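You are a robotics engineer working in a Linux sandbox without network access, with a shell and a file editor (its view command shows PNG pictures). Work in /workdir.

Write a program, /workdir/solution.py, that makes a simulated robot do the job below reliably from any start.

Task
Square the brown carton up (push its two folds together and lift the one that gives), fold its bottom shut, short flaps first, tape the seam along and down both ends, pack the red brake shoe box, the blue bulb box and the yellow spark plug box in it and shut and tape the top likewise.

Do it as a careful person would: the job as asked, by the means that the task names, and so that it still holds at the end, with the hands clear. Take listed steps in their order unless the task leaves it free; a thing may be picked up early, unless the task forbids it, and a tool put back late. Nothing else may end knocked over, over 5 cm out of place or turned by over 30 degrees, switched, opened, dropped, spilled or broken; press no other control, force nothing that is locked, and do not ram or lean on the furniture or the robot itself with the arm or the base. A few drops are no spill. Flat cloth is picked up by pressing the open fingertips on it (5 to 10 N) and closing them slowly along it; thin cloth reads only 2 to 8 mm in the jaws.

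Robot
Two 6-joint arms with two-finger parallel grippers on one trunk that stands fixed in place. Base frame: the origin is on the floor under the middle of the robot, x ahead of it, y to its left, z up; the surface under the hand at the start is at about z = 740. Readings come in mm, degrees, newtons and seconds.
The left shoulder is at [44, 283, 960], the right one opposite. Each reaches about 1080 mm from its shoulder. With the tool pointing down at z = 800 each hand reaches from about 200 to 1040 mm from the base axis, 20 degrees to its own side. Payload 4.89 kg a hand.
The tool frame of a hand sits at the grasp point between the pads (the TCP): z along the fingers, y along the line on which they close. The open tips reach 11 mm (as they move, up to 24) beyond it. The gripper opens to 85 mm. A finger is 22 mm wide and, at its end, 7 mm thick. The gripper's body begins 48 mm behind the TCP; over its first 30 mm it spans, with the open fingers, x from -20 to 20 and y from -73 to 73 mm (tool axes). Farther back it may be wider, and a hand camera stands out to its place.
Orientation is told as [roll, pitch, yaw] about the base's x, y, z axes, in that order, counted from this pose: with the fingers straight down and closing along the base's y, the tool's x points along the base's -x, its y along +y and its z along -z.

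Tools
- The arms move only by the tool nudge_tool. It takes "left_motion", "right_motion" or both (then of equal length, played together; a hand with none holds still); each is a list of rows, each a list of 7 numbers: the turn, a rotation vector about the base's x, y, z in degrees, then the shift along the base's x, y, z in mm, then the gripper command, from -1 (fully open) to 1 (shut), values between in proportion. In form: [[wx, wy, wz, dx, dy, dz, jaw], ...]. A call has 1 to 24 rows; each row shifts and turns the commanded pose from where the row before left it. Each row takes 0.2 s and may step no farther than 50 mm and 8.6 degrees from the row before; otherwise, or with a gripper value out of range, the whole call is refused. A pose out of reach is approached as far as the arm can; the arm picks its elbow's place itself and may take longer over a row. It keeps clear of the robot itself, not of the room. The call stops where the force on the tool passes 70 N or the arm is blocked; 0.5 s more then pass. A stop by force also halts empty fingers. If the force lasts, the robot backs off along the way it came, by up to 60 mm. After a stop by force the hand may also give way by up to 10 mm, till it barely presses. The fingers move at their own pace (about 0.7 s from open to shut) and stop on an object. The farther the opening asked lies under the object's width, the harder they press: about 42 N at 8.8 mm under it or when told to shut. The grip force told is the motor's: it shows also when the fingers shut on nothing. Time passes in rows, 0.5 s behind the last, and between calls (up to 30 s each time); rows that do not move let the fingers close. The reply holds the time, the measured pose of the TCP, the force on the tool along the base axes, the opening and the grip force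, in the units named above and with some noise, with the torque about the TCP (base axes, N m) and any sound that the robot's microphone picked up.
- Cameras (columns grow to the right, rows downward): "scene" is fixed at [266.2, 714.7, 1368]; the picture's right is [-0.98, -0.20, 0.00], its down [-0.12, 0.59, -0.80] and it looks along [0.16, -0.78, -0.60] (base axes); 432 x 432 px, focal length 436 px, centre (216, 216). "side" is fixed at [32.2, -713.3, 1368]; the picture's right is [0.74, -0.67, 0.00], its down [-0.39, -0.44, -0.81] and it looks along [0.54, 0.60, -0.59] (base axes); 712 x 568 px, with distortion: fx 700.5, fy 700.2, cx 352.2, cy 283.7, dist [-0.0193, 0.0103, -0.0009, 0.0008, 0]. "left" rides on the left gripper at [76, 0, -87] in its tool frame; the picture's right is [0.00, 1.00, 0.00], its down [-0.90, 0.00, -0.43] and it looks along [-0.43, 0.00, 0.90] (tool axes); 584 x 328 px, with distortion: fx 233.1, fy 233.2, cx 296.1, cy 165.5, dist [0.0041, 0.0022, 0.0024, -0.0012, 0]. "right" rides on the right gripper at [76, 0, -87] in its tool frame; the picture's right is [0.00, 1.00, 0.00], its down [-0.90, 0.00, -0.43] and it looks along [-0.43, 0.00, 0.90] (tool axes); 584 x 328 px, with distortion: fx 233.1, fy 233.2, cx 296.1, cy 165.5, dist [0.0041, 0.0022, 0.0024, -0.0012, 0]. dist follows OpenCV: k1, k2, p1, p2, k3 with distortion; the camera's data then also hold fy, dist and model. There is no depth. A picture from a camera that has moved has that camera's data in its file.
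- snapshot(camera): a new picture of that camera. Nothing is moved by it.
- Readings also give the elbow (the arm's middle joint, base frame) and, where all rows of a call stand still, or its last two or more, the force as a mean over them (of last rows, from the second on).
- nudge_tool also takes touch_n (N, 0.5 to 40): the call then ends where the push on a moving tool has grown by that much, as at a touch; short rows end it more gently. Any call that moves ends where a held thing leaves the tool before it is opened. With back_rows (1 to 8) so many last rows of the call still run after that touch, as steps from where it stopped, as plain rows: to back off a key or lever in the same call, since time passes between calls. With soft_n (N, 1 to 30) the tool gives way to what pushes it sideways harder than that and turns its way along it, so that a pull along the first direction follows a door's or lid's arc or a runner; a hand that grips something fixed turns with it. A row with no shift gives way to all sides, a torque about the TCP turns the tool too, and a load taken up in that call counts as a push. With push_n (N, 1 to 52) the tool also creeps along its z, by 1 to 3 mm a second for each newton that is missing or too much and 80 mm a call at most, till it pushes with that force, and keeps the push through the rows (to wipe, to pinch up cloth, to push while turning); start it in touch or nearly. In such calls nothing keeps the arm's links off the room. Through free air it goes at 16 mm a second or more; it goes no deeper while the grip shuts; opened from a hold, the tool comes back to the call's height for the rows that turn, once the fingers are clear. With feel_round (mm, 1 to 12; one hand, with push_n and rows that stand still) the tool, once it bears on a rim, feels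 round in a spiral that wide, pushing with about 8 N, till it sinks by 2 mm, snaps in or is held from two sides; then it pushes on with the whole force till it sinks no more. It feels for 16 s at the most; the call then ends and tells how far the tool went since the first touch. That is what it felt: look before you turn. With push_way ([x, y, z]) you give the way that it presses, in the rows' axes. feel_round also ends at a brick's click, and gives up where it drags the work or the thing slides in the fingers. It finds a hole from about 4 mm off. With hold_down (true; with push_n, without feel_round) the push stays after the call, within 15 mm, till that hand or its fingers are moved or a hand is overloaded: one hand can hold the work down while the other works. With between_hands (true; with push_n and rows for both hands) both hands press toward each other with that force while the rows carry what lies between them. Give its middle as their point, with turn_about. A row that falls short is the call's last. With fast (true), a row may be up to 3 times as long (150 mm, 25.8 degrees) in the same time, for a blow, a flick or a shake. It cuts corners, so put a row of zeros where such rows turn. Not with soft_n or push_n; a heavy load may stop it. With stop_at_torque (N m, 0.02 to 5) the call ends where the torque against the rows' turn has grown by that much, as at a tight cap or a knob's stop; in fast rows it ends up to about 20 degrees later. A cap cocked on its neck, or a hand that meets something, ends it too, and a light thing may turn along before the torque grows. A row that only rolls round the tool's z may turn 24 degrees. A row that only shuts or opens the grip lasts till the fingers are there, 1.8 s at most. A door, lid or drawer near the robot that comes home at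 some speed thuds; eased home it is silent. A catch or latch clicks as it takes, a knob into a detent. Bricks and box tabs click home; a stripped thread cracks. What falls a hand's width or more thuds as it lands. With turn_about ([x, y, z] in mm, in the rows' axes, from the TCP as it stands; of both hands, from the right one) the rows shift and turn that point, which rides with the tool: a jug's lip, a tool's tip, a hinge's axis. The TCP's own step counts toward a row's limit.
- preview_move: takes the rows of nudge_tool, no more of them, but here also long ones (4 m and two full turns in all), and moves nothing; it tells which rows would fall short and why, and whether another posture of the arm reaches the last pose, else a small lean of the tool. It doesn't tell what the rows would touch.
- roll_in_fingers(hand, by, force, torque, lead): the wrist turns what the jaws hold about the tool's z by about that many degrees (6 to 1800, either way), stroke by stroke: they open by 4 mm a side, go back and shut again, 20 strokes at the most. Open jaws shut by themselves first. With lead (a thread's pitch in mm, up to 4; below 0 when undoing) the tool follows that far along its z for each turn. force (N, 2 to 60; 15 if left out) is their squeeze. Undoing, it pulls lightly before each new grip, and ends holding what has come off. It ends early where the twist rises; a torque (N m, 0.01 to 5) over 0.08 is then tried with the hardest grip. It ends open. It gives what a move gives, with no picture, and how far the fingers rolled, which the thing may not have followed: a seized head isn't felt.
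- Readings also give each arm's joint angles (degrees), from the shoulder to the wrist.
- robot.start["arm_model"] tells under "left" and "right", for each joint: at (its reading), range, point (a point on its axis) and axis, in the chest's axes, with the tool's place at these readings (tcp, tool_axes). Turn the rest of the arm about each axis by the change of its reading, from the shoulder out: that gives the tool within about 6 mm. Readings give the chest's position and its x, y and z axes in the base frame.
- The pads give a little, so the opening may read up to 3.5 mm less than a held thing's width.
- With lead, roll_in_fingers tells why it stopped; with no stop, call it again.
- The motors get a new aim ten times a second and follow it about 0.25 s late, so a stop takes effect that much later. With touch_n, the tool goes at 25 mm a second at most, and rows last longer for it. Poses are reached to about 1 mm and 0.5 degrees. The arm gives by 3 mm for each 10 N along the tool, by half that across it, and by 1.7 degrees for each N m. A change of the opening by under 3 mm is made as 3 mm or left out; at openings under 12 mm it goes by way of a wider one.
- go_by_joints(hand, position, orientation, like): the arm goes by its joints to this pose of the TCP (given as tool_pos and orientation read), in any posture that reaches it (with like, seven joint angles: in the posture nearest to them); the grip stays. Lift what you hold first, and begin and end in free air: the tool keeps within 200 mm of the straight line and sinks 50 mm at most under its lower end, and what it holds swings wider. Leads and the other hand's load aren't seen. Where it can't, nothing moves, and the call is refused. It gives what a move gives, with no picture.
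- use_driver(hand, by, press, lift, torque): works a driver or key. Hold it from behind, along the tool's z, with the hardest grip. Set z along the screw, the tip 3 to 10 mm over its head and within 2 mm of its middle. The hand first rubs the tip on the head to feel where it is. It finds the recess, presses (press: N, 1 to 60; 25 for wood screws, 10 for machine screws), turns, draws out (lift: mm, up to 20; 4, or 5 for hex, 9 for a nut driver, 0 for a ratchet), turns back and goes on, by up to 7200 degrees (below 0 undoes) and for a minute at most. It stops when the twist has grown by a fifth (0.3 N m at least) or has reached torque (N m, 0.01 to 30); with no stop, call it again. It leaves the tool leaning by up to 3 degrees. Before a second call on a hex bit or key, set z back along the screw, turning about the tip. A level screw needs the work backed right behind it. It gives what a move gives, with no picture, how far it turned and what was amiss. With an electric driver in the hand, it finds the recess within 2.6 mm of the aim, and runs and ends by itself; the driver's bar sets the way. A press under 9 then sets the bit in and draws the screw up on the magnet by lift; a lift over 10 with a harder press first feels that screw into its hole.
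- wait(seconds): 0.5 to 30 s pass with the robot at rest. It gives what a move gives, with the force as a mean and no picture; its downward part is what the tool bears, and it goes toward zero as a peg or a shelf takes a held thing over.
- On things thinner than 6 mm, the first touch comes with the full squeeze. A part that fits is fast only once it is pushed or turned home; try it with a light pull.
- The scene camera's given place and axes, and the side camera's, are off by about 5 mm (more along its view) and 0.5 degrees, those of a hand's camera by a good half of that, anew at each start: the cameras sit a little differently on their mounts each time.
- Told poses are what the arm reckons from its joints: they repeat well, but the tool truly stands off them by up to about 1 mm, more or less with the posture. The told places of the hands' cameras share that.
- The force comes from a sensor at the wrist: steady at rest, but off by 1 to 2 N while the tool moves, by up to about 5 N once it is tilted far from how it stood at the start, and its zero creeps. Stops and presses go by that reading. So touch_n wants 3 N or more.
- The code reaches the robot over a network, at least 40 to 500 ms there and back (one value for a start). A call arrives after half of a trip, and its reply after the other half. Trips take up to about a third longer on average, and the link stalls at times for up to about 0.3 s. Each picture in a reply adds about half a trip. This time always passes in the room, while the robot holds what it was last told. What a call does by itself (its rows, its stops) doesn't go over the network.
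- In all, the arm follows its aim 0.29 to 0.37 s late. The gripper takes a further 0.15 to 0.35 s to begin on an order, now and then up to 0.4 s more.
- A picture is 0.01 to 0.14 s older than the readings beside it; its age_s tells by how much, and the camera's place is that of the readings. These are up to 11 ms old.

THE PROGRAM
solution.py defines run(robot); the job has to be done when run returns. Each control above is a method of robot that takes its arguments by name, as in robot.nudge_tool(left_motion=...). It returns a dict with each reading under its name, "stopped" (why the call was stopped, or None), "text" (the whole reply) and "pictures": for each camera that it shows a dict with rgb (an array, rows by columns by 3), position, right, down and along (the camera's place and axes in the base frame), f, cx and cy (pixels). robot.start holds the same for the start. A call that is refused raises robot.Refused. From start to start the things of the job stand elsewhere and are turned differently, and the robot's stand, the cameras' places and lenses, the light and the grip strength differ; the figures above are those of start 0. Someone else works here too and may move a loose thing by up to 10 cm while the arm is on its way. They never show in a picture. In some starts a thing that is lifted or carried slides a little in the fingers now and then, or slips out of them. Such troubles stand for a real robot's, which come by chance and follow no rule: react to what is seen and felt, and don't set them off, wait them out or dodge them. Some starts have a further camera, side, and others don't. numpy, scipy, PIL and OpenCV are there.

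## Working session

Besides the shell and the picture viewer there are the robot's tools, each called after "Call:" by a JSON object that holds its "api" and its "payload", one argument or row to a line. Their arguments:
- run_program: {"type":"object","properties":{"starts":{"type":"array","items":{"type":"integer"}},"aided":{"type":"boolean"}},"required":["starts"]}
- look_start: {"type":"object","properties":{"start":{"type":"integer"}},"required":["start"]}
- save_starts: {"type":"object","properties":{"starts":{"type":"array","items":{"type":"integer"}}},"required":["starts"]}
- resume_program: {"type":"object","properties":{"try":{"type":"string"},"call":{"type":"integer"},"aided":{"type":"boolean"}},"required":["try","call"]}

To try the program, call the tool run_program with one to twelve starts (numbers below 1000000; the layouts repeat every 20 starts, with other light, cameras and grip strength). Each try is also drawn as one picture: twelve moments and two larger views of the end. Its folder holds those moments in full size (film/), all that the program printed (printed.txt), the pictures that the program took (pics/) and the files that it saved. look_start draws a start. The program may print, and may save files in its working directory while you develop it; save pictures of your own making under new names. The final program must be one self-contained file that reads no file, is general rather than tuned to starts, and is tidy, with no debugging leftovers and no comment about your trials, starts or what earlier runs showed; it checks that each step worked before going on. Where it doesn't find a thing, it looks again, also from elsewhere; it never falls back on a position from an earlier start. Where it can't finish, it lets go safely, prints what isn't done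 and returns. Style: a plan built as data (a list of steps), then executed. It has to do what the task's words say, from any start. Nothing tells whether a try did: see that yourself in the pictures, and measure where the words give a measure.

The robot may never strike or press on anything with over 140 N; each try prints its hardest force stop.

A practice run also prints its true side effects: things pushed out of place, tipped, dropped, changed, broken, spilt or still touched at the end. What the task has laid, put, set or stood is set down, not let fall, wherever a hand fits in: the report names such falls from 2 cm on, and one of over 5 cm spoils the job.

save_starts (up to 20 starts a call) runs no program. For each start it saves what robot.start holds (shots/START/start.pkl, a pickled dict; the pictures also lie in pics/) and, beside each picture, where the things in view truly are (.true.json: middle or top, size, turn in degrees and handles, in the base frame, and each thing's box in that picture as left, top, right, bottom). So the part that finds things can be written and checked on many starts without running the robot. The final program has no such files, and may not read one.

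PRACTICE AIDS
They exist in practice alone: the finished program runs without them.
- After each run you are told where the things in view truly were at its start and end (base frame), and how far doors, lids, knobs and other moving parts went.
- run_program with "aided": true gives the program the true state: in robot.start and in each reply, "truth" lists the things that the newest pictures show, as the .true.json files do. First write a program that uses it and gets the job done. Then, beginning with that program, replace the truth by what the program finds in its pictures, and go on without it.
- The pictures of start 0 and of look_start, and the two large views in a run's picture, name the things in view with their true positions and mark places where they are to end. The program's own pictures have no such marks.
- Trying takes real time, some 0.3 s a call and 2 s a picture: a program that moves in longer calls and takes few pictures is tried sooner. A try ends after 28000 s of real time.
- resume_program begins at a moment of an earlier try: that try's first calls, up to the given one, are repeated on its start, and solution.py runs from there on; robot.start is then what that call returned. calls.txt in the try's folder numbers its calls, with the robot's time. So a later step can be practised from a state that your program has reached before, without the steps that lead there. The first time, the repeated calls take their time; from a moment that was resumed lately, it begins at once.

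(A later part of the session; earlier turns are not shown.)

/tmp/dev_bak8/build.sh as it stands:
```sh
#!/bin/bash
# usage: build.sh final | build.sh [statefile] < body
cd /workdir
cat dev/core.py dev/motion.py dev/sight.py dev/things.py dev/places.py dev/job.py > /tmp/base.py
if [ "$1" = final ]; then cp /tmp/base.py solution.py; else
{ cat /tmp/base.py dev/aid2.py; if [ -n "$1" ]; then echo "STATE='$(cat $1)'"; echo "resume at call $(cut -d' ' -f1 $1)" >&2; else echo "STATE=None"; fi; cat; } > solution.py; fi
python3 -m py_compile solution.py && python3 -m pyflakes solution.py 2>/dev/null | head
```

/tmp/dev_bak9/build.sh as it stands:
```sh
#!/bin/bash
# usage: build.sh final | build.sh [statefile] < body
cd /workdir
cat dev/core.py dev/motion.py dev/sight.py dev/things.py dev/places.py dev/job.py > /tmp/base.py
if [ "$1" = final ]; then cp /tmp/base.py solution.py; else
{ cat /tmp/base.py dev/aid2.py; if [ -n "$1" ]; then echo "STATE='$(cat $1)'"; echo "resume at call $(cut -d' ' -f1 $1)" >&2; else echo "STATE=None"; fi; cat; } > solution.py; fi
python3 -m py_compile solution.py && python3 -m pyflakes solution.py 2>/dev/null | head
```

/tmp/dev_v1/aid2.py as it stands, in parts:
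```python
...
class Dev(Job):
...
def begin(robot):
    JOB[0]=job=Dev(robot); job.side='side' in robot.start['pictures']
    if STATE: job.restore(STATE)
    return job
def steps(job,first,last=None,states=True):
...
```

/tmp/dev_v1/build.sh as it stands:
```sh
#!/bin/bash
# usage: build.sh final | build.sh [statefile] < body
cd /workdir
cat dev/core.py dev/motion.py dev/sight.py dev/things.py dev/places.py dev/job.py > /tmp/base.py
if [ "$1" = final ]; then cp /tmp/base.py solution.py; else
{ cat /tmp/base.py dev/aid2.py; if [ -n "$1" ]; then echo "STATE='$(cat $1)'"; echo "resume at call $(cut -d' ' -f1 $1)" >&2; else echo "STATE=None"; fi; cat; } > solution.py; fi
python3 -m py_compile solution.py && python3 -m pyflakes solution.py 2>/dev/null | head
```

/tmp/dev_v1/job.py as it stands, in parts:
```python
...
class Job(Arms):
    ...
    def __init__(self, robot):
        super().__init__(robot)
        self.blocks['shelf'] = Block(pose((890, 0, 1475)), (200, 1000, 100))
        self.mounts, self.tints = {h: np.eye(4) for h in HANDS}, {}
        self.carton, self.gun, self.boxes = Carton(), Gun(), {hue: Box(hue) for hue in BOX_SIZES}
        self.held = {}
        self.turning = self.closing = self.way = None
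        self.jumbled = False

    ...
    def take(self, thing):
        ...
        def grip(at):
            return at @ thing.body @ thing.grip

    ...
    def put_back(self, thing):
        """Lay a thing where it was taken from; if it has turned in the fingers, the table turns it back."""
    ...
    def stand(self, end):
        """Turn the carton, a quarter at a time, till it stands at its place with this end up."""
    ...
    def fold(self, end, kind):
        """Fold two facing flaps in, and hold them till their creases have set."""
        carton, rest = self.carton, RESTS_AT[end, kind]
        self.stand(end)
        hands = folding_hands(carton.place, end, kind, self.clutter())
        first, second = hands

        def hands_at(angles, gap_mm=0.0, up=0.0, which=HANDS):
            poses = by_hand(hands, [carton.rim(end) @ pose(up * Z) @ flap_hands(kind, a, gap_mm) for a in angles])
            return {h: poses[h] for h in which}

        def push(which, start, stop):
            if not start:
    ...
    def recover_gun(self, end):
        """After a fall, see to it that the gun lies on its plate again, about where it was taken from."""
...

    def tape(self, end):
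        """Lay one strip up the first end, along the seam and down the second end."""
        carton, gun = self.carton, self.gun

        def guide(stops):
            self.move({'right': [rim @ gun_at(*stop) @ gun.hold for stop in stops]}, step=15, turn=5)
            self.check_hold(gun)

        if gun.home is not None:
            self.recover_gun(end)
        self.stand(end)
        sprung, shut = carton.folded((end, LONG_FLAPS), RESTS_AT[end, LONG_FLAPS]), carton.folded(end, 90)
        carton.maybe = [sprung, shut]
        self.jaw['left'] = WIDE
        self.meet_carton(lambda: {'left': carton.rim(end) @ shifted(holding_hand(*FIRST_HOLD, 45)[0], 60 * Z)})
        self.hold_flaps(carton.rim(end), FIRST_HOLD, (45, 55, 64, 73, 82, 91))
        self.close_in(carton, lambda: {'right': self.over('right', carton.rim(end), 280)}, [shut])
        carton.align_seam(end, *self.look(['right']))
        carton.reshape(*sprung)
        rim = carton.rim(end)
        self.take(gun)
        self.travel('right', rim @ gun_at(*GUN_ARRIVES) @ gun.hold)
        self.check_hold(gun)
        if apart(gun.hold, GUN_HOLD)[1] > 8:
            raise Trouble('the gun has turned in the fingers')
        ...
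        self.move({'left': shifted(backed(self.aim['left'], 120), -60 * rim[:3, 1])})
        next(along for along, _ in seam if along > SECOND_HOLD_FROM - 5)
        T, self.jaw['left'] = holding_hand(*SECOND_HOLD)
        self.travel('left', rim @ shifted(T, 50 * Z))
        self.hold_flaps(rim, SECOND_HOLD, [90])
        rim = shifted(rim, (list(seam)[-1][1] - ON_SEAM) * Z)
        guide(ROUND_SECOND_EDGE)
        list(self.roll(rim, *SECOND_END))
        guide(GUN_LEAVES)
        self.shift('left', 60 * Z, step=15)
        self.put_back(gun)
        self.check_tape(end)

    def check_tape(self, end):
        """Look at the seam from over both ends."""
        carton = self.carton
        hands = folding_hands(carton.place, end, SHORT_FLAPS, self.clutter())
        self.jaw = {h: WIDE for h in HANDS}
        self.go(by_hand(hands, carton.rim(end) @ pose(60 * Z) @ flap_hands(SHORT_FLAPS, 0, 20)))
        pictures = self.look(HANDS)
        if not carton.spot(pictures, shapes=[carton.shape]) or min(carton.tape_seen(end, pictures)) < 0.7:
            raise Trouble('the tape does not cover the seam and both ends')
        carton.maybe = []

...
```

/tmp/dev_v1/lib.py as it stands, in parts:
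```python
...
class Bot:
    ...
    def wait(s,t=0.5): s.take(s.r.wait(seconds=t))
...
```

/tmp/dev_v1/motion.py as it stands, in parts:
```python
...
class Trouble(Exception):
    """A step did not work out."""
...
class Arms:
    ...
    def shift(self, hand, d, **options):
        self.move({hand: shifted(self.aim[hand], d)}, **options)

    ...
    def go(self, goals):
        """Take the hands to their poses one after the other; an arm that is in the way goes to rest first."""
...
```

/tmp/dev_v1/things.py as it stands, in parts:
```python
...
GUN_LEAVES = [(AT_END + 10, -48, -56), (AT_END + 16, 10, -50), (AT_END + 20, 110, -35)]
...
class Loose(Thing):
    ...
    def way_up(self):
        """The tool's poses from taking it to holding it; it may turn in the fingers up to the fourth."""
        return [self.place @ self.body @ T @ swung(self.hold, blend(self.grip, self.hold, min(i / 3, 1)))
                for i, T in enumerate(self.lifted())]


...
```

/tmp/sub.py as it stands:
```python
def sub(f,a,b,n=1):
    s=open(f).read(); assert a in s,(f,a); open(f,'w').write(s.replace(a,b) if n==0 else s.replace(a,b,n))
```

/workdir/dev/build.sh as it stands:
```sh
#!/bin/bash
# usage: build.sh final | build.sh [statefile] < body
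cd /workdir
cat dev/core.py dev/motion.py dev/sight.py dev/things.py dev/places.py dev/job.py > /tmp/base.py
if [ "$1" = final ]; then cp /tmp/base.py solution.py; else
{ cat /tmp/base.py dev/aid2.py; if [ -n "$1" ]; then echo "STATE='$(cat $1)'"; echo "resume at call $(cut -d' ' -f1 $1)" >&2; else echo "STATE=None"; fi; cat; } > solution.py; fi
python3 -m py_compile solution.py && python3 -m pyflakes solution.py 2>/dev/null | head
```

```bash
cd /workdir; export OMP_NUM_THREADS=1; cat > /tmp/ed3.py <<'E'
exec(open('/tmp/sub.py').read())
sub('dev/job.py','self.turning = self.closing = self.way = None','self.turning = self.closing = self.way = self.taped = None')
sub('dev/job.py','''    def tape(self, end):
        """Lay one strip up the first end, along the seam and down the second end."""
''','''    def tape(self, end):
        """Tape a seam, put the gun back and check the strip. A gun that falls after the strip is laid is only
        fetched and put back."""
        gun = self.gun
        if gun.home is not None:
            self.recover_gun(end)
        if self.taped != end:
            self.lay_strip(end)
        elif gun.home is not None:
            self.take(gun)
        if gun.hand in self.held:
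            self.put_back(gun)
        self.check_tape(end)

    def lay_strip(self, end):
        """Lay one strip up the first end, along the seam and down the second end."""
''')
sub('dev/job.py','''        if gun.home is not None:
            self.recover_gun(end)
        self.stand(end)
''','''        self.stand(end)
''')
sub('dev/job.py','''        guide(GUN_LEAVES)
        self.shift('left', 60 * Z, step=15)
        self.put_back(gun)
        self.check_tape(end)
''','''        self.taped = end
        guide(GUN_LEAVES)
        self.shift('left', 60 * Z, step=15)
''')
sub('dev/job.py','''            raise Trouble('the tape does not cover the seam and both ends')''','''            self.taped = None
            raise Trouble('the tape does not cover the seam and both ends')''')
E
python3 /tmp/ed3.py; grep -n "^BOTTOM\|BOTTOM, TOP =" dev/*.py | head -2; grep -n "def tape\|def put_back\|def check_tape\|def restore" -A3 dev/aid2.py | cut -c1-170
dev/build.sh runs/069_start134/state5.txt <<'E'
def run(robot):
    j=begin(robot); j.most=4; j.taped=None; left=[1]; pb=Dev.put_back
    def put(s,t):
        if left[0] and s.taped is not None:
            left[0]=0; t.place=t.home; s.go({'right':t.way_up()[-1]}); s.grip('right',40); s.grip('right',0); s.wait(1)
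            raise Trouble('injected')
        pb(s,t)
    Dev.put_back=put
    steps(j,5,6)
E
```

```text
dev/places.py:8:BOTTOM_SHUT = np.repeat((90, 0), 4).reshape(2, 2, 2)
dev/things.py:8:BOTTOM, TOP = 0, 1
96:    def restore(s,text):
97-        n,blob=text.split(); s.robot.n=int(n); made={}
98-        def real(v):
99-            if isinstance(v,tuple) and len(v)==4 and isinstance(v[0],str) and v[0]=='obj':
--
121:def tape_seen(c,*a):
122-    r=_seen(c,*a); JOB[0].say('tape seen',r1(r,2)); return r
123-Carton.tape_seen=tape_seen
124-def begin(robot):
resume at call 92
```

Call:
{"api": "resume_program", "payload": {
  "try": "069_start134",
  "call": 92,
  "aided": true
}}

```text
start 134: the program ran to its end; ended at 516 s after 151 calls; force stops 0; side effects: none; picture: runs/074_start134/film.png
truly, at the start (base frame, mm): brown carton middle [433.0, -198.0, 742.0], turned -92.0 degrees; red brake shoe box middle [424.0, 138.0, 776.0], turned 115.0 degrees; brown carton inside top [388.0, -197.0, 828.0], turned -92.0 degrees; blue bulb box middle [508.0, 171.0, 780.0], turned 111.0 degrees; yellow spark plug box middle [587.0, 202.0, 771.0], turned 108.0 degrees; carton leaflet middle [857.0, -274.0, 873.0], turned -84.0 degrees; spares board middle [508.0, 171.0, 749.0], turned 111.0 degrees; brown carton back top flap middle [520.0, -372.0, 752.0], turned to 0.0 degrees (shut 90.0, open 0.0); brown carton right top flap middle [515.0, -407.0, 745.0], turned to -0.0 degrees (shut 90.0, open 0.0); brown carton front top flap middle [526.0, -202.0, 742.0], turned to 0.0 degrees (shut 90.0, open 0.0); brown carton left top flap middle [524.0, -167.0, 749.0], turned to 0.0 degrees (shut 90.0, open 0.0); brown carton back wall middle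 [426.0, -368.0, 752.0], turned to 178.0 degrees (shut 90.0, open 0.0); brown carton right wall middle [425.0, -404.0, 745.0], turned to 2.0 degrees (shut 90.0, open 0.0); brown carton left wall middle [434.0, -163.0, 749.0], turned to 2.0 degrees (shut 90.0, open 0.0); water tub middle [816.0, 250.0, 767.0], turned -90.0 degrees; red tape gun middle [440.0, -592.0, 769.0], turned 8.0 degrees
truly, at the end (base frame, mm): brown carton middle [385.0, -171.0, 876.0], turned -121.0 degrees; red brake shoe box middle [424.0, 138.0, 776.0], turned 115.0 degrees; brown carton inside top [459.0, -217.0, 921.0], turned -121.0 degrees; blue bulb box middle [508.0, 171.0, 780.0], turned 111.0 degrees; yellow spark plug box middle [587.0, 202.0, 771.0], turned 108.0 degrees; brown carton left bottom flap middle [497.0, -151.0, 923.0], turned to 90.0 degrees (shut 90.0, open 0.0); brown carton right bottom flap middle [417.0, -287.0, 923.0], turned to 90.1 degrees (shut 90.0, open 0.0); brown carton left wall middle [521.0, -116.0, 876.0], turned to 87.7 degrees (shut 90.0, open 0.0); brown carton right wall middle [394.0, -323.0, 876.0], turned to 87.7 degrees (shut 90.0, open 0.0); brown carton front bottom flap middle [422.0, -194.0, 927.0], turned to 90.3 degrees (shut 90.0, open 0.0); brown carton back bottom flap middle [493.0, -245.0, 927.0], turned to 90.3 degrees (shut 90.0, open 0.0); brown carton back wall middle [530.0, -267.0, 876.0], turned to 92.3 degrees (shut 90.0, open 0.0); brown carton left top flap middle [521.0, -116.0, 787.0], turned to -0.0 degrees (shut 90.0, open 0.0); brown carton right top flap middle [393.0, -323.0, 787.0], turned to -0.0 degrees (shut 90.0, open 0.0); brown carton front top flap middle [385.0, -171.0, 783.0], turned to 0.2 degrees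 (shut 90.0, open 0.0); brown carton back top flap middle [529.0, -267.0, 783.0], turned to 1.5 degrees (shut 90.0, open 0.0)
truly, parts that move: brown carton back top flap turns from 90 (shut) to 0 (open) degrees: 0 at the start, -0.5 to 2.1 on the way, 1.5 at the end; brown carton right top flap turns from 90 (shut) to 0 (open) degrees: -0 at the start, -0 to -0 on the way, -0 at the end; brown carton front top flap turns from 90 (shut) to 0 (open) degrees: 0 at the start, -0.4 to 1 on the way, 0.2 at the end; brown carton left top flap turns from 90 (shut) to 0 (open) degrees: 0 at the start, 0 to 0 on the way, -0 at the end; brown carton back wall turns from 90 (shut) to 0 (open) degrees: 178 at the start, 45 to 178 on the way, 92.3 at the end; brown carton right wall turns from 90 (shut) to 0 (open) degrees: 2 at the start, 2 to 135 on the way, 87.7 at the end; brown carton left wall turns from 90 (shut) to 0 (open) degrees: 2 at the start, 2 to 135 on the way, 87.7 at the end; brown carton back bottom flap turns from 90 (shut) to 0 (open) degrees: 0 at the start, 0 to 90.3 on the way, 90.3 at the end
[176 368s] TROUBLE tape (0,) injected
[199 406s] FETCH 2 (343, -650, 9) true [[344.0, -649.0, 772.0]] 9.0 90 right (349, -622, 8)
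[243 515s] all done
```

```bash
cd /workdir; export OMP_NUM_THREADS=1; grep "fit tape gun (0,)\|tape seen\|rolled\|FETCH" runs/074_start134/log.txt | tail -9 | cut -c1-150; dev/build.sh final; awk 'length>120{print FILENAME": "FNR": "length}' dev/{core,motion,sight,things,places,job}.py; diff /tmp/final_v1.py solution.py
```

```text
[183 374s]   fit tape gun (0,) (953, -644, -28) q0.00 n0 err [606.9, -38.9] -36.5
[193 396s]   fit tape gun (0,) (343, -651, -2) q0.30 n2390 err [-0.1, -3.5] -10.7
[196 402s]   fit tape gun (0,) (358, -653, -178) q1.00 n1663 err [-171.9, -40.5] -7.0
[199 406s] FETCH 2 (343, -650, 9) true [[344.0, -649.0, 772.0]] 9.0 90 right (349, -622, 8)
[218 470s]   fit tape gun (0,) (401, -648, 11) q0.71 n4987 err [-1.9, -0.2] 0.1
[221 474s]   fit tape gun (0,) (401, -648, 11) q0.64 n5135 err [-2.1, -0.1] 0.1
[223 478s]   fit tape gun (0,) (401, -649, 11) q0.85 n6246 err [-1.5, -1.1] 0.1
[237 506s]   fit tape gun (0,) (349, -623, 8) q0.85 n6174 err [-1.3, -1.1] -0.4
[242 515s] tape seen [1.0, 1.0, 1.0]
1454c1454
<         self.turning = self.closing = self.way = None
---
>         self.turning = self.closing = self.way = self.taped = None
1907a1908,1921
>         """Tape a seam, put the gun back and check the strip. A gun that falls after the strip is laid is only
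>         fetched and put back."""
>         gun = self.gun
>         if gun.home is not None:
>             self.recover_gun(end)
>         if self.taped != end:
>             self.lay_strip(end)
>         elif gun.home is not None:
>             self.take(gun)
>         if gun.hand in self.held:
>             self.put_back(gun)
>         self.check_tape(end)
> 
>     def lay_strip(self, end):
1915,1916d1928
<         if gun.home is not None:
<             self.recover_gun(end)
1945a1958
>         self.taped = end
1948,1949d1960
<         self.put_back(gun)
<         self.check_tape(end)
1958a1970
>             self.taped = None
```

Call:
{"api": "run_program", "payload": {
  "starts": [212,213,214,215,216,217,218,219,220,221,222,223]
}}

```text
start 212: the program ran to its end; ended at 794 s after 409 calls; force stops 0; side effects: none; picture: runs/075_start212/film.png
truly, at the start (base frame, mm): brown carton middle [472.0, -182.0, 742.0], turned -88.0 degrees; red brake shoe box middle [370.0, 128.0, 776.0], turned 128.0 degrees; brown carton inside top [428.0, -184.0, 828.0], turned -88.0 degrees; blue bulb box middle [445.0, 178.0, 780.0], turned 124.0 degrees; yellow spark plug box middle [515.0, 226.0, 771.0], turned 121.0 degrees; brown carton back wall middle [479.0, -352.0, 752.0], turned to 178.0 degrees (shut 90.0, open 0.0); brown carton back top flap middle [573.0, -348.0, 752.0], turned to 0.0 degrees (shut 90.0, open 0.0); brown carton right wall middle [480.0, -387.0, 745.0], turned to 2.0 degrees (shut 90.0, open 0.0); brown carton right top flap middle [570.0, -384.0, 745.0], turned to -0.0 degrees (shut 90.0, open 0.0); brown carton back bottom flap middle [385.0, -355.0, 752.0], turned to 0.0 degrees (shut 90.0, open 0.0);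 brown carton right bottom flap middle [390.0, -390.0, 745.0], turned to -0.0 degrees (shut 90.0, open 0.0); brown carton front top flap middle [566.0, -179.0, 742.0], turned to 0.0 degrees (shut 90.0, open 0.0); brown carton left wall middle [471.0, -147.0, 749.0], turned to 2.0 degrees (shut 90.0, open 0.0); brown carton left top flap middle [561.0, -144.0, 749.0], turned to 0.0 degrees (shut 90.0, open 0.0); spares board middle [445.0, 178.0, 749.0], turned 124.0 degrees; brown carton front bottom flap middle [379.0, -186.0, 742.0], turned to 0.0 degrees (shut 90.0, open 0.0)
truly, at the end (base frame, mm): brown carton middle [532.0, -272.0, 792.0], turned -126.0 degrees; brown carton inside top [462.0, -221.0, 748.0], turned -126.0 degrees; blue bulb box middle [414.0, -260.0, 769.0], turned -74.0 degrees; yellow spark plug box middle [492.0, -241.0, 761.0], turned 13.0 degrees; brown carton right top flap middle [414.0, -286.0, 839.0], turned to 90.0 degrees (shut 90.0, open 0.0); red tape gun middle [464.0, -590.0, 769.0], turned 0.0 degrees; brown carton right wall middle [389.0, -321.0, 792.0], turned to 88.7 degrees (shut 90.0, open 0.0); brown carton front top flap middle [497.0, -247.0, 843.0], turned to 90.3 degrees (shut 90.0, open 0.0); spares board middle [445.0, 178.0, 749.0], turned 124.0 degrees; brown carton back top flap middle [425.0, -198.0, 843.0], turned to 90.3 degrees (shut 90.0, open 0.0)
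truly, parts that move: brown carton back wall turns from 90 (shut) to 0 (open) degrees: 178 at the start, 45 to 178 on the way, 91.3 at the end; brown carton back top flap turns from 90 (shut) to 0 (open) degrees: 0 at the start, 0 to 90.3 on the way, 90.3 at the end; brown carton right wall turns from 90 (shut) to 0 (open) degrees: 2 at the start, 2 to 135 on the way, 88.7 at the end; brown carton right top flap turns from 90 (shut) to 0 (open) degrees: -0 at the start, -0 to 119 on the way, 90 at the end; brown carton back bottom flap turns from 90 (shut) to 0 (open) degrees: 0 at the start, 0 to 90.3 on the way, 90 at the end; brown carton right bottom flap turns from 90 (shut) to 0 (open) degrees: -0 at the start, -0 to 149.3 on the way, 89.8 at the end; brown carton front top flap turns from 90 (shut) to 0 (open) degrees: 0 at the start, -0.9 to 90.3 on the way, 90.3 at the end; brown carton left wall turns from 90 (shut) to 0 (open) degrees: 2 at the start, 2 to 135 on the way, 88.7 at the end
The carton is packed, shut and taped.

start 213: the program ran to its end; ended at 822 s after 416 calls; force stops 0; side effects: none; picture: runs/075_start213/film.png
truly, at the start (base frame, mm): red brake shoe box middle [434.0, 261.0, 776.0], turned -32.0 degrees; brown carton inside top [306.0, -179.0, 828.0], turned -63.0 degrees; blue bulb box middle [381.0, 188.0, 780.0], turned -36.0 degrees; yellow spark plug box middle [331.0, 119.0, 771.0], turned -39.0 degrees; spares board middle [381.0, 188.0, 749.0], turned -36.0 degrees; brown carton right top flap middle [519.0, -300.0, 745.0], turned to -0.0 degrees (shut 90.0, open 0.0); red tape gun middle [464.0, -560.0, 769.0], turned 2.0 degrees; brown carton back top flap middle [506.0, -267.0, 752.0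], turned to 0.0 degrees (shut 90.0, open 0.0); carton leaflet middle [774.0, -157.0, 873.0], turned -87.0 degrees; brown carton back wall middle [423.0, -310.0, 752.0], turned to 178.0 degrees (shut 90.0, open 0.0); water tub middle [766.0, 300.0, 767.0], turned -90.0 degrees; brown carton right bottom flap middle [359.0, -382.0, 745.0], turned to -0.0 degrees (shut 90.0, open 0.0); brown carton left top flap middle [409.0, -87.0, 749.0], turned to 0.0 degrees (shut 90.0, open 0.0); brown carton back bottom flap middle [339.0, -353.0, 752.0], turned to 0.0 degrees (shut 90.0, open 0.0); yellow duster middle [609.0, -743.0, 762.0], its own corners [[668.0, -720.0, 745.0], [715.0, -784.0, 757.0], [559.0, -685.0, 783.0], [604.0, -653.0, 741.0]], 20% lying open; brown carton front top flap middle [429.0, -116.0, 742.0], turned to 0.0 degrees (shut 90.0, open 0.0)
truly, at the end (base frame, mm): brown carton middle [475.0, -215.0, 792.0], turned -118.0 degrees; red brake shoe box middle [431.0, -132.0, 765.0], turned -62.0 degrees; brown carton inside top [398.0, -174.0, 748.0], turned -118.0 degrees; blue bulb box middle [389.0, -238.0, 769.0], turned 8.0 degrees; yellow spark plug box middle [370.0, -159.0, 761.0], turned 105.0 degrees; red tape gun middle [461.0, -561.0, 769.0], turned 1.0 degrees; brown carton right top flap middle [360.0, -244.0, 839.0], turned to 90.0 degrees (shut 90.0, open 0.0); spares board middle [381.0, 188.0, 749.0], turned -36.0 degrees; brown carton right wall middle [340.0, -283.0, 792.0], turned to 88.7 degrees (shut 90.0, open 0.0); brown carton front top flap middle [437.0, -194.0, 843.0], turned to 90.3 degrees (shut 90.0, open 0.0)
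truly, parts that move: brown carton right top flap turns from 90 (shut) to 0 (open) degrees: -0 at the start, -0 to 119.5 on the way, 90 at the end; brown carton back top flap turns from 90 (shut) to 0 (open) degrees: 0 at the start, -0.1 to 90.3 on the way, 90.3 at the end; brown carton back wall turns from 90 (shut) to 0 (open) degrees: 178 at the start, 45 to 178 on the way, 91.3 at the end; brown carton right bottom flap turns from 90 (shut) to 0 (open) degrees: -0 at the start, -0 to 150 on the way, 89.8 at the end; brown carton left top flap turns from 90 (shut) to 0 (open) degrees: 0 at the start, 0 to 120.7 on the way, 90 at the end; brown carton back bottom flap turns from 90 (shut) to 0 (open) degrees: 0 at the start, 0 to 90.3 on the way, 90 at the end; brown carton front top flap turns from 90 (shut) to 0 (open) degrees: 0 at the start, -0.6 to 90.3 on the way, 90.3 at the end; brown carton left wall turns from 90 (shut) to 0 (open) degrees: 2 at the start, 2 to 135 on the way, 88.7 at the end
The carton is packed, shut and taped.

start 214: the program ran to its end; ended at 843 s after 404 calls; force stops 0; side effects: none; picture: runs/075_start214/film.png
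truly, at the start (base frame, mm): brown carton middle [433.0, -198.0, 742.0], turned -92.0 degrees; red brake shoe box middle [424.0, 138.0, 776.0], turned 115.0 degrees; brown carton inside top [388.0, -197.0, 828.0], turned -92.0 degrees; blue bulb box middle [508.0, 171.0, 780.0], turned 111.0 degrees; yellow spark plug box middle [587.0, 202.0, 771.0], turned 108.0 degrees; spares board middle [508.0, 171.0, 749.0], turned 111.0 degrees; carton leaflet middle [857.0, -274.0, 873.0], turned -84.0 degrees; brown carton back top flap middle [520.0, -372.0, 752.0], turned to 0.0 degrees (shut 90.0, open 0.0); water tub middle [816.0, 250.0, 767.0], turned -90.0 degrees; brown carton front top flap middle [526.0, -202.0, 742.0], turned to 0.0 degrees (shut 90.0, open 0.0); brown carton back wall middle [426.0, -368.0, 752.0], turned to 178.0 degrees (shut 90.0, open 0.0); brown carton left top flap middle [524.0, -167.0, 749.0], turned to 0.0 degrees (shut 90.0, open 0.0); red tape gun middle [440.0, -592.0, 769.0], turned 8.0 degrees; brown carton left wall middle [434.0, -163.0, 749.0], turned to 2.0 degrees (shut 90.0, open 0.0); brown carton back bottom flap middle [333.0, -365.0, 752.0], turned to 0.0 degrees (shut 90.0, open 0.0)
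truly, at the end (base frame, mm): brown carton middle [529.0, -268.0, 792.0], turned -126.0 degrees; brown carton inside top [459.0, -217.0, 748.0], turned -126.0 degrees; yellow spark plug box middle [488.0, -238.0, 761.0], turned 14.0 degrees; red tape gun middle [434.0, -592.0, 769.0], turned 8.0 degrees; brown carton right top flap middle [411.0, -281.0, 839.0], turned to 90.0 degrees (shut 90.0, open 0.0); brown carton right wall middle [386.0, -317.0, 792.0], turned to 88.8 degrees (shut 90.0, open 0.0); brown carton front top flap middle [494.0, -242.0, 843.0], turned to 90.3 degrees (shut 90.0, open 0.0); spares board middle [508.0, 171.0, 749.0], turned 111.0 degrees; brown carton back top flap middle [421.0, -194.0, 843.0], turned to 90.3 degrees (shut 90.0, open 0.0)
truly, parts that move: brown carton back top flap turns from 90 (shut) to 0 (open) degrees: 0 at the start, 0 to 90.3 on the way, 90.3 at the end; brown carton front top flap turns from 90 (shut) to 0 (open) degrees: 0 at the start, -0.5 to 90.3 on the way, 90.3 at the end; brown carton back wall turns from 90 (shut) to 0 (open) degrees: 178 at the start, 45 to 178 on the way, 91.2 at the end; brown carton left top flap turns from 90 (shut) to 0 (open) degrees: 0 at the start, 0 to 118 on the way, 90 at the end; brown carton left wall turns from 90 (shut) to 0 (open) degrees: 2 at the start, 2 to 135 on the way, 88.8 at the end; brown carton back bottom flap turns from 90 (shut) to 0 (open) degrees: 0 at the start, 0 to 90.3 on the way, 90 at the end; brown carton front bottom flap turns from 90 (shut) to 0 (open) degrees: 0 at the start, 0 to 90.3 on the way, 90 at the end; brown carton left bottom flap turns from 90 (shut) to 0 (open) degrees: 0 at the start, 0 to 147.2 on the way, 89.8 at the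 end
The carton is packed, shut and taped.

start 215: the program ran to its end; ended at 954 s after 516 calls; force stops 0; side effects: none; picture: runs/075_start215/film.png
truly, at the start (base frame, mm): brown carton middle [495.0, -230.0, 742.0], turned -86.0 degrees; red brake shoe box middle [525.0, 62.0, 776.0], turned -170.0 degrees; brown carton inside top [451.0, -233.0, 828.0], turned -86.0 degrees; blue bulb box middle [515.0, 152.0, 780.0], turned -174.0 degrees; yellow spark plug box middle [506.0, 236.0, 771.0], turned -177.0 degrees; brown carton back wall middle [508.0, -400.0, 752.0], turned to 178.0 degrees (shut 90.0, open 0.0); brown carton back top flap middle [601.0, -393.0, 752.0], turned to 0.0 degrees (shut 90.0, open 0.0); brown carton back bottom flap middle [414.0, -406.0, 752.0], turned to 0.0 degrees (shut 90.0, open 0.0); brown carton right wall middle [510.0, -435.0, 745.0], turned to 2.0 degrees (shut 90.0, open 0.0); spares board middle [515.0, 152.0, 749.0], turned -174.0 degrees; brown carton left wall middle [493.0, -195.0, 749.0], turned to 2.0 degrees (shut 90.0, open 0.0); brown carton right top flap middle [600.0, -428.0, 745.0], turned to -0.0 degrees (shut 90.0, open 0.0); brown carton right bottom flap middle [421.0, -441.0, 745.0], turned to -0.0 degrees (shut 90.0, open 0.0); brown carton front top flap middle [589.0, -223.0, 742.0], turned to 0.0 degrees (shut 90.0, open 0.0); brown carton front bottom flap middle [402.0, -237.0, 742.0], turned to 0.0 degrees (shut 90.0, open 0.0); brown carton left top flap middle [582.0, -188.0, 749.0], turned to 0.0 degrees (shut 90.0, open 0.0)
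truly, at the end (base frame, mm): brown carton middle [535.0, -303.0, 792.0], turned -123.0 degrees; red brake shoe box middle [478.0, -205.0, 765.0], turned -179.0 degrees; brown carton inside top [462.0, -257.0, 748.0], turned -123.0 degrees; blue bulb box middle [412.0, -296.0, 769.0], turned 110.0 degrees; yellow spark plug box middle [494.0, -273.0, 761.0], turned -163.0 degrees; brown carton right top flap middle [418.0, -324.0, 839.0], turned to 90.0 degrees (shut 90.0, open 0.0); brown carton right wall middle [395.0, -361.0, 792.0], turned to 88.8 degrees (shut 90.0, open 0.0); red tape gun middle [434.0, -623.0, 769.0], turned 5.0 degrees; brown carton front top flap middle [498.0, -280.0, 843.0], turned to 90.3 degrees (shut 90.0, open 0.0); brown carton back top flap middle [423.0, -236.0, 843.0], turned to 90.3 degrees (shut 90.0, open 0.0); brown carton right bottom flap middle [418.0, -324.0, 745.0], turned to 89.8 degrees (shut 90.0, open 0.0)
truly, parts that move: brown carton back wall turns from 90 (shut) to 0 (open) degrees: 178 at the start, 45 to 178 on the way, 91.2 at the end; brown carton back top flap turns from 90 (shut) to 0 (open) degrees: 0 at the start, -0.4 to 90.3 on the way, 90.3 at the end; brown carton back bottom flap turns from 90 (shut) to 0 (open) degrees: 0 at the start, 0 to 90.3 on the way, 90 at the end; brown carton right wall turns from 90 (shut) to 0 (open) degrees: 2 at the start, 2 to 135 on the way, 88.8 at the end; brown carton left wall turns from 90 (shut) to 0 (open) degrees: 2 at the start, 2 to 135 on the way, 88.8 at the end; brown carton right top flap turns from 90 (shut) to 0 (open) degrees: -0 at the start, -0 to 118.9 on the way, 90 at the end; brown carton right bottom flap turns from 90 (shut) to 0 (open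) degrees: -0 at the start, -0 to 151.2 on the way, 89.8 at the end; brown carton front top flap turns from 90 (shut) to 0 (open) degrees: 0 at the start, -1.5 to 90.3 on the way, 90.3 at the end
Could not tape the bottom: the tape does not cover the seam and both ends.
The carton is packed, shut and taped.

start 216: the program ran to its end; ended at 850 s after 404 calls; force stops 0; side effects: none; picture: runs/075_start216/film.png
truly, at the start (base frame, mm): brown carton middle [421.0, -77.0, 742.0], turned 4.0 degrees; red brake shoe box middle [537.0, 354.0, 776.0], turned -9.0 degrees; brown carton inside top [424.0, -121.0, 828.0], turned 4.0 degrees; blue bulb box middle [518.0, 266.0, 780.0], turned -12.0 degrees; yellow spark plug box middle [500.0, 183.0, 771.0], turned -16.0 degrees; spares board middle [518.0, 266.0, 749.0], turned -12.0 degrees; water tub middle [816.0, 350.0, 767.0], turned -90.0 degrees; brown carton back bottom flap middle [597.0, -159.0, 752.0], turned to 0.0 degrees (shut 90.0, open 0.0); brown carton back wall middle [591.0, -65.0, 752.0], turned to 178.0 degrees (shut 90.0, open 0.0); brown carton front bottom flap middle [427.0, -170.0, 742.0], turned to 0.0 degrees (shut 90.0, open 0.0); brown carton left bottom flap middle [392.0, -169.0, 749.0], turned to 0.0 degrees (shut 90.0, open 0.0); brown carton left wall middle [386.0, -79.0, 749.0], turned to 2.0 degrees (shut 90.0, open 0.0); brown carton back top flap middle [584.0, 28.0, 752.0], turned to 0.0 degrees (shut 90.0, open 0.0); brown carton right top flap middle [620.0, 27.0, 745.0], turned to -0.0 degrees (shut 90.0, open 0.0); brown carton front top flap middle [415.0, 17.0, 742.0], turned to 0.0 degrees (shut 90.0, open 0.0); carton leaflet middle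 [844.0, -237.0, 873.0], turned -101.0 degrees
truly, at the end (base frame, mm): brown carton middle [506.0, -227.0, 792.0], turned -125.0 degrees; red brake shoe box middle [473.0, -143.0, 765.0], turned -70.0 degrees; brown carton inside top [435.0, -178.0, 748.0], turned -125.0 degrees; blue bulb box middle [418.0, -240.0, 769.0], turned 2.0 degrees; yellow spark plug box middle [406.0, -155.0, 761.0], turned 98.0 degrees; red tape gun middle [425.0, -500.0, 769.0], turned -4.0 degrees; brown carton right top flap middle [387.0, -243.0, 839.0], turned to 90.0 degrees (shut 90.0, open 0.0); spares board middle [518.0, 266.0, 749.0], turned -12.0 degrees; brown carton right wall middle [363.0, -279.0, 792.0], turned to 88.6 degrees (shut 90.0, open 0.0); brown carton front top flap middle [470.0, -203.0, 843.0], turned to 90.3 degrees (shut 90.0, open 0.0)
truly, parts that move: brown carton back bottom flap turns from 90 (shut) to 0 (open) degrees: 0 at the start, 0 to 90.3 on the way, 90 at the end; brown carton back wall turns from 90 (shut) to 0 (open) degrees: 178 at the start, 45 to 178 on the way, 91.4 at the end; brown carton front bottom flap turns from 90 (shut) to 0 (open) degrees: 0 at the start, 0 to 90.3 on the way, 90 at the end; brown carton left bottom flap turns from 90 (shut) to 0 (open) degrees: 0 at the start, 0 to 147.6 on the way, 89.8 at the end; brown carton left wall turns from 90 (shut) to 0 (open) degrees: 2 at the start, 2 to 135 on the way, 88.6 at the end; brown carton back top flap turns from 90 (shut) to 0 (open) degrees: 0 at the start, -0.1 to 90.3 on the way, 90.3 at the end; brown carton right top flap turns from 90 (shut) to 0 (open) degrees: -0 at the start, -0 to 118.3 on the way, 90 at the end; brown carton front top flap turns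 from 90 (shut) to 0 (open) degrees: 0 at the start, -0.1 to 90.3 on the way, 90.3 at the end
The carton is packed, shut and taped.

start 217: the program ran to its end; ended at 946 s after 506 calls; force stops 0; side effects: none; picture: runs/075_start217/film.png
truly, at the start (base frame, mm): red brake shoe box middle [442.0, 284.0, 776.0], turned -25.0 degrees; brown carton inside top [310.0, -120.0, 828.0], turned -89.0 degrees; blue bulb box middle [398.0, 206.0, 780.0], turned -29.0 degrees; yellow spark plug box middle [357.0, 131.0, 771.0], turned -32.0 degrees; spares board middle [398.0, 206.0, 749.0], turned -29.0 degrees; water tub middle [766.0, 300.0, 767.0], turned -90.0 degrees; brown carton front top flap middle [449.0, -116.0, 742.0], turned to 0.0 degrees (shut 90.0, open 0.0); brown carton left top flap middle [444.0, -81.0, 749.0], turned to 0.0 degrees (shut 90.0, open 0.0); brown carton back top flap middle [453.0, -286.0, 752.0], turned to 0.0 degrees (shut 90.0, open 0.0); carton leaflet middle [787.0, -106.0, 873.0], turned -71.0 degrees; brown carton right top flap middle [450.0, -321.0, 745.0], turned to -0.0 degrees (shut 90.0, open 0.0); brown carton left wall middle [354.0, -84.0, 749.0], turned to 2.0 degrees (shut 90.0, open 0.0); brown carton back wall middle [359.0, -288.0, 752.0], turned to 178.0 degrees (shut 90.0, open 0.0); brown carton right wall middle [360.0, -324.0, 745.0], turned to 2.0 degrees (shut 90.0, open 0.0); brown carton left bottom flap middle [264.0, -86.0, 749.0], turned to 0.0 degrees (shut 90.0, open 0.0); brown carton front bottom flap middle [261.0, -121.0, 742.0], turned to 0.0 degrees (shut 90.0, open 0.0)
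truly, at the end (base frame, mm): brown carton middle [480.0, -272.0, 792.0], turned -123.0 degrees; red brake shoe box middle [390.0, -280.0, 765.0], turned 1.0 degrees; brown carton inside top [407.0, -225.0, 748.0], turned -123.0 degrees; blue bulb box middle [455.0, -189.0, 769.0], turned -70.0 degrees; yellow spark plug box middle [377.0, -211.0, 761.0], turned -163.0 degrees; red tape gun middle [373.0, -560.0, 769.0], turned 0.0 degrees; brown carton right top flap middle [363.0, -292.0, 839.0], turned to 90.0 degrees (shut 90.0, open 0.0); brown carton right wall middle [340.0, -329.0, 792.0], turned to 88.7 degrees (shut 90.0, open 0.0); brown carton front top flap middle [444.0, -249.0, 843.0], turned to 90.3 degrees (shut 90.0, open 0.0); spares board middle [398.0, 206.0, 749.0], turned -29.0 degrees; brown carton back top flap middle [368.0, -205.0, 843.0], turned to 90.3 degrees (shut 90.0, open 0.0)
truly, parts that move: brown carton front top flap turns from 90 (shut) to 0 (open) degrees: 0 at the start, -0.8 to 90.3 on the way, 90.3 at the end; brown carton left top flap turns from 90 (shut) to 0 (open) degrees: 0 at the start, 0 to 119.5 on the way, 90 at the end; brown carton back top flap turns from 90 (shut) to 0 (open) degrees: 0 at the start, -0.5 to 90.3 on the way, 90.3 at the end; brown carton right top flap turns from 90 (shut) to 0 (open) degrees: -0 at the start, -0 to 118.8 on the way, 90 at the end; brown carton left wall turns from 90 (shut) to 0 (open) degrees: 2 at the start, 2 to 135 on the way, 88.7 at the end; brown carton back wall turns from 90 (shut) to 0 (open) degrees: 178 at the start, 45 to 178 on the way, 91.3 at the end; brown carton right wall turns from 90 (shut) to 0 (open) degrees: 2 at the start, 2 to 135 on the way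, 88.7 at the end; brown carton left bottom flap turns from 90 (shut) to 0 (open) degrees: 0 at the start, 0 to 148.4 on the way, 89.8 at the end
Could not pack the red brake shoe box: a move was stopped: stopped in row 2 (left hand): the held thing left the tool; the commanded pose is now the measured one.
Could not pack the yellow spark plug box: the yellow box was not caught.
Could not pack the yellow spark plug box: a move was stopped: stopped in row 2 (left hand): the held thing left the tool; the commanded pose is now the measured one.
Could not tape the top: a move was stopped: stopped in row 11 (right hand): the held thing left the tool; the commanded pose is now the measured one.
The carton is packed, shut and taped.

start 218: the program ran to its end; ended at 878 s after 409 calls; force stops 0; side effects: none; picture: runs/075_start218/film.png
truly, at the start (base frame, mm): brown carton middle [381.0, -183.0, 742.0], turned -68.0 degrees; red brake shoe box middle [383.0, 214.0, 776.0], turned 0.0 degrees; brown carton inside top [339.0, -200.0, 828.0], turned -68.0 degrees; blue bulb box middle [378.0, 124.0, 780.0], turned -3.0 degrees; yellow spark plug box middle [373.0, 39.0, 771.0], turned -7.0 degrees; brown carton right top flap middle [541.0, -339.0, 745.0], turned to -0.0 degrees (shut 90.0, open 0.0); brown carton back top flap middle [532.0, -305.0, 752.0], turned to 0.0 degrees (shut 90.0, open 0.0); brown carton right wall middle [458.0, -373.0, 745.0], turned to 2.0 degrees (shut 90.0, open 0.0); brown carton back wall middle [445.0, -341.0, 752.0], turned to 178.0 degrees (shut 90.0, open 0.0); brown carton right bottom flap middle [374.0, -407.0, 745.0], turned to -0.0 degrees (shut 90.0, open 0.0); brown carton back bottom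 flap middle [358.0, -376.0, 752.0], turned to 0.0 degrees (shut 90.0, open 0.0); red tape gun middle [446.0, -603.0, 769.0], turned -4.0 degrees; water tub middle [816.0, 250.0, 767.0], turned -90.0 degrees; brown carton front top flap middle [468.0, -148.0, 742.0], turned to 0.0 degrees (shut 90.0, open 0.0); brown carton left top flap middle [451.0, -117.0, 749.0], turned to 0.0 degrees (shut 90.0, open 0.0); brown carton left wall middle [368.0, -151.0, 749.0], turned to 2.0 degrees (shut 90.0, open 0.0)
truly, at the end (base frame, mm): brown carton middle [534.0, -268.0, 792.0], turned -126.0 degrees; red brake shoe box middle [425.0, -257.0, 765.0], turned 109.0 degrees; brown carton inside top [464.0, -217.0, 748.0], turned -126.0 degrees; blue bulb box middle [485.0, -158.0, 769.0], turned -180.0 degrees; yellow spark plug box middle [492.0, -239.0, 761.0], turned 96.0 degrees; brown carton right top flap middle [416.0, -281.0, 839.0], turned to 90.0 degrees (shut 90.0, open 0.0); red tape gun middle [449.0, -602.0, 769.0], turned -4.0 degrees; brown carton right wall middle [391.0, -316.0, 792.0], turned to 88.7 degrees (shut 90.0, open 0.0); brown carton front top flap middle [499.0, -242.0, 843.0], turned to 90.3 degrees (shut 90.0, open 0.0); brown carton back top flap middle [426.0, -194.0, 843.0], turned to 90.3 degrees (shut 90.0, open 0.0)
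truly, parts that move: brown carton right top flap turns from 90 (shut) to 0 (open) degrees: -0 at the start, -0 to 117.6 on the way, 90 at the end; brown carton back top flap turns from 90 (shut) to 0 (open) degrees: 0 at the start, 0 to 90.3 on the way, 90.3 at the end; brown carton right wall turns from 90 (shut) to 0 (open) degrees: 2 at the start, 2 to 135 on the way, 88.7 at the end; brown carton back wall turns from 90 (shut) to 0 (open) degrees: 178 at the start, 45 to 178 on the way, 91.4 at the end; brown carton right bottom flap turns from 90 (shut) to 0 (open) degrees: -0 at the start, -0 to 147.8 on the way, 89.8 at the end; brown carton back bottom flap turns from 90 (shut) to 0 (open) degrees: 0 at the start, 0 to 90.3 on the way, 90 at the end; brown carton front top flap turns from 90 (shut) to 0 (open) degrees: 0 at the start, -1.2 to 90.3 on the way, 90.3 at the end; brown carton left top flap turns from 90 (shut) to 0 (open) degrees: 0 at the start, 0 to 120.8 on the way, 90 at the end
The carton is packed, shut and taped.

start 219: the program ran to its end; ended at 780 s after 429 calls; force stops 0; side effects: none; picture: runs/075_start219/film.png
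truly, at the start (base frame, mm): brown carton middle [371.0, -127.0, 742.0], turned -81.0 degrees; red brake shoe box middle [386.0, 264.0, 776.0], turned 21.0 degrees; brown carton inside top [327.0, -134.0, 828.0], turned -81.0 degrees; blue bulb box middle [412.0, 178.0, 780.0], turned 17.0 degrees; yellow spark plug box middle [437.0, 97.0, 771.0], turned 14.0 degrees; brown carton back top flap middle [490.0, -281.0, 752.0], turned to 0.0 degrees (shut 90.0, open 0.0); brown carton back wall middle [397.0, -295.0, 752.0], turned to 178.0 degrees (shut 90.0, open 0.0); water tub middle [816.0, 250.0, 767.0], turned -90.0 degrees; carton leaflet middle [827.0, -229.0, 873.0], turned -103.0 degrees; brown carton front top flap middle [464.0, -113.0, 742.0], turned to 0.0 degrees (shut 90.0, open 0.0); spares board middle [412.0, 178.0, 749.0], turned 17.0 degrees; brown carton left top flap middle [454.0, -79.0, 749.0], turned to 0.0 degrees (shut 90.0, open 0.0); brown carton back bottom flap middle [305.0, -310.0, 752.0], turned to 0.0 degrees (shut 90.0, open 0.0); brown carton right bottom flap middle [314.0, -344.0, 745.0], turned to -0.0 degrees (shut 90.0, open 0.0); brown carton left wall middle [365.0, -93.0, 749.0], turned to 2.0 degrees (shut 90.0, open 0.0); red tape gun middle [484.0, -594.0, 769.0], turned 6.0 degrees
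truly, at the end (base frame, mm): brown carton middle [534.0, -299.0, 792.0], turned -126.0 degrees; red brake shoe box middle [425.0, -286.0, 765.0], turned -71.0 degrees; brown carton inside top [464.0, -248.0, 748.0], turned -126.0 degrees; blue bulb box middle [482.0, -189.0, 769.0], turned -179.0 degrees; yellow spark plug box middle [489.0, -272.0, 761.0], turned -83.0 degrees; brown carton right top flap middle [416.0, -312.0, 839.0], turned to 90.0 degrees (shut 90.0, open 0.0); brown carton right wall middle [391.0, -348.0, 792.0], turned to 88.6 degrees (shut 90.0, open 0.0); red tape gun middle [482.0, -596.0, 769.0], turned 6.0 degrees; brown carton front top flap middle [499.0, -273.0, 843.0], turned to 90.3 degrees (shut 90.0, open 0.0); brown carton back top flap middle [426.0, -225.0, 843.0], turned to 90.3 degrees (shut 90.0, open 0.0); spares board middle [423.0, 178.0, 749.0], turned 21.0 degrees
truly, parts that move: brown carton back top flap turns from 90 (shut) to 0 (open) degrees: 0 at the start, -0.3 to 90.3 on the way, 90.3 at the end; brown carton back wall turns from 90 (shut) to 0 (open) degrees: 178 at the start, 45 to 178 on the way, 91.4 at the end; brown carton front top flap turns from 90 (shut) to 0 (open) degrees: 0 at the start, -0.9 to 90.3 on the way, 90.3 at the end; brown carton left top flap turns from 90 (shut) to 0 (open) degrees: 0 at the start, 0 to 118.5 on the way, 90 at the end; brown carton back bottom flap turns from 90 (shut) to 0 (open) degrees: 0 at the start, 0 to 90.3 on the way, 90 at the end; brown carton right bottom flap turns from 90 (shut) to 0 (open) degrees: -0 at the start, -0 to 147.8 on the way, 89.8 at the end; brown carton left wall turns from 90 (shut) to 0 (open) degrees: 2 at the start, 2 to 135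 on the way, 88.6 at the end; brown carton left bottom flap turns from 90 (shut) to 0 (open) degrees: 0 at the start, 0 to 147.8 on the way, 89.8 at the end
The carton is packed, shut and taped.

start 220: the program ran to its end; ended at 784 s after 408 calls; force stops 0; side effects: none; picture: runs/075_start220/film.png
truly, at the start (base frame, mm): brown carton middle [386.0, -152.0, 742.0], turned -63.0 degrees; red brake shoe box middle [491.0, 324.0, 776.0], turned 26.0 degrees; brown carton inside top [347.0, -172.0, 828.0], turned -63.0 degrees; blue bulb box middle [524.0, 240.0, 780.0], turned 22.0 degrees; yellow spark plug box middle [556.0, 162.0, 771.0], turned 19.0 degrees; carton leaflet middle [819.0, -310.0, 873.0], turned -111.0 degrees; water tub middle [816.0, 300.0, 767.0], turned -90.0 degrees; spares board middle [524.0, 240.0, 749.0], turned 22.0 degrees; brown carton back top flap middle [547.0, -261.0, 752.0], turned to 0.0 degrees (shut 90.0, open 0.0); brown carton right top flap middle [560.0, -294.0, 745.0], turned to -0.0 degrees (shut 90.0, open 0.0); brown carton back wall middle [464.0, -303.0, 752.0], turned to 178.0 degrees (shut 90.0, open 0.0); brown carton right wall middle [480.0, -335.0, 745.0], turned to 2.0 degrees (shut 90.0, open 0.0); brown carton front top flap middle [470.0, -109.0, 742.0], turned to 0.0 degrees (shut 90.0, open 0.0); brown carton left top flap middle [450.0, -80.0, 749.0], turned to 0.0 degrees (shut 90.0, open 0.0); brown carton right bottom flap middle [399.0, -376.0, 745.0], turned to -0.0 degrees (shut 90.0, open 0.0); brown carton back bottom flap middle [380.0, -346.0, 752.0], turned to 0.0 degrees (shut 90.0, open 0.0)
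truly, at the end (base frame, mm): brown carton middle [500.0, -253.0, 792.0], turned -125.0 degrees; red brake shoe box middle [467.0, -169.0, 765.0], turned 111.0 degrees; brown carton inside top [429.0, -203.0, 748.0], turned -125.0 degrees; blue bulb box middle [410.0, -266.0, 769.0], turned 1.0 degrees; red tape gun middle [434.0, -562.0, 769.0], turned -3.0 degrees; brown carton right top flap middle [382.0, -268.0, 839.0], turned to 90.0 degrees (shut 90.0, open 0.0); brown carton right wall middle [358.0, -304.0, 792.0], turned to 88.6 degrees (shut 90.0, open 0.0); spares board middle [524.0, 240.0, 749.0], turned 22.0 degrees; brown carton front top flap middle [465.0, -228.0, 843.0], turned to 90.3 degrees (shut 90.0, open 0.0)
truly, parts that move: brown carton back top flap turns from 90 (shut) to 0 (open) degrees: 0 at the start, 0 to 90.3 on the way, 90.3 at the end; brown carton right top flap turns from 90 (shut) to 0 (open) degrees: -0 at the start, -0 to 119.6 on the way, 90 at the end; brown carton back wall turns from 90 (shut) to 0 (open) degrees: 178 at the start, 45 to 178 on the way, 91.4 at the end; brown carton right wall turns from 90 (shut) to 0 (open) degrees: 2 at the start, 2 to 135 on the way, 88.6 at the end; brown carton front top flap turns from 90 (shut) to 0 (open) degrees: 0 at the start, -0.7 to 90.3 on the way, 90.3 at the end; brown carton left top flap turns from 90 (shut) to 0 (open) degrees: 0 at the start, 0 to 120.1 on the way, 90 at the end; brown carton right bottom flap turns from 90 (shut) to 0 (open) degrees: -0 at the start, -0 to 150 on the way, 89.8 at the end; brown carton back bottom flap turns from 90 (shut) to 0 (open) degrees: 0 at the start, 0 to 90.3 on the way, 90 at the end
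The carton is packed, shut and taped.

start 221: the program ran to its end; ended at 853 s after 434 calls; force stops 0; side effects: none; picture: runs/075_start221/film.png
truly, at the start (base frame, mm): red brake shoe box middle [521.0, 117.0, 776.0], turned -102.0 degrees; brown carton inside top [288.0, -137.0, 828.0], turned -90.0 degrees; blue bulb box middle [434.0, 141.0, 780.0], turned -106.0 degrees; yellow spark plug box middle [353.0, 164.0, 771.0], turned -109.0 degrees; carton leaflet middle [793.0, -309.0, 873.0], turned -96.0 degrees; spares board middle [434.0, 141.0, 749.0], turned -106.0 degrees; water tub middle [766.0, 300.0, 767.0], turned -90.0 degrees; red tape gun middle [440.0, -566.0, 769.0], turned -2.0 degrees; brown carton back top flap middle [425.0, -308.0, 752.0], turned to 0.0 degrees (shut 90.0, open 0.0); brown carton right top flap middle [421.0, -343.0, 745.0], turned to -0.0 degrees (shut 90.0, open 0.0); brown carton left top flap middle [423.0, -103.0, 749.0], turned to 0.0 degrees (shut 90.0, open 0.0); brown carton front top flap middle [427.0, -138.0, 742.0], turned to 0.0 degrees (shut 90.0, open 0.0)
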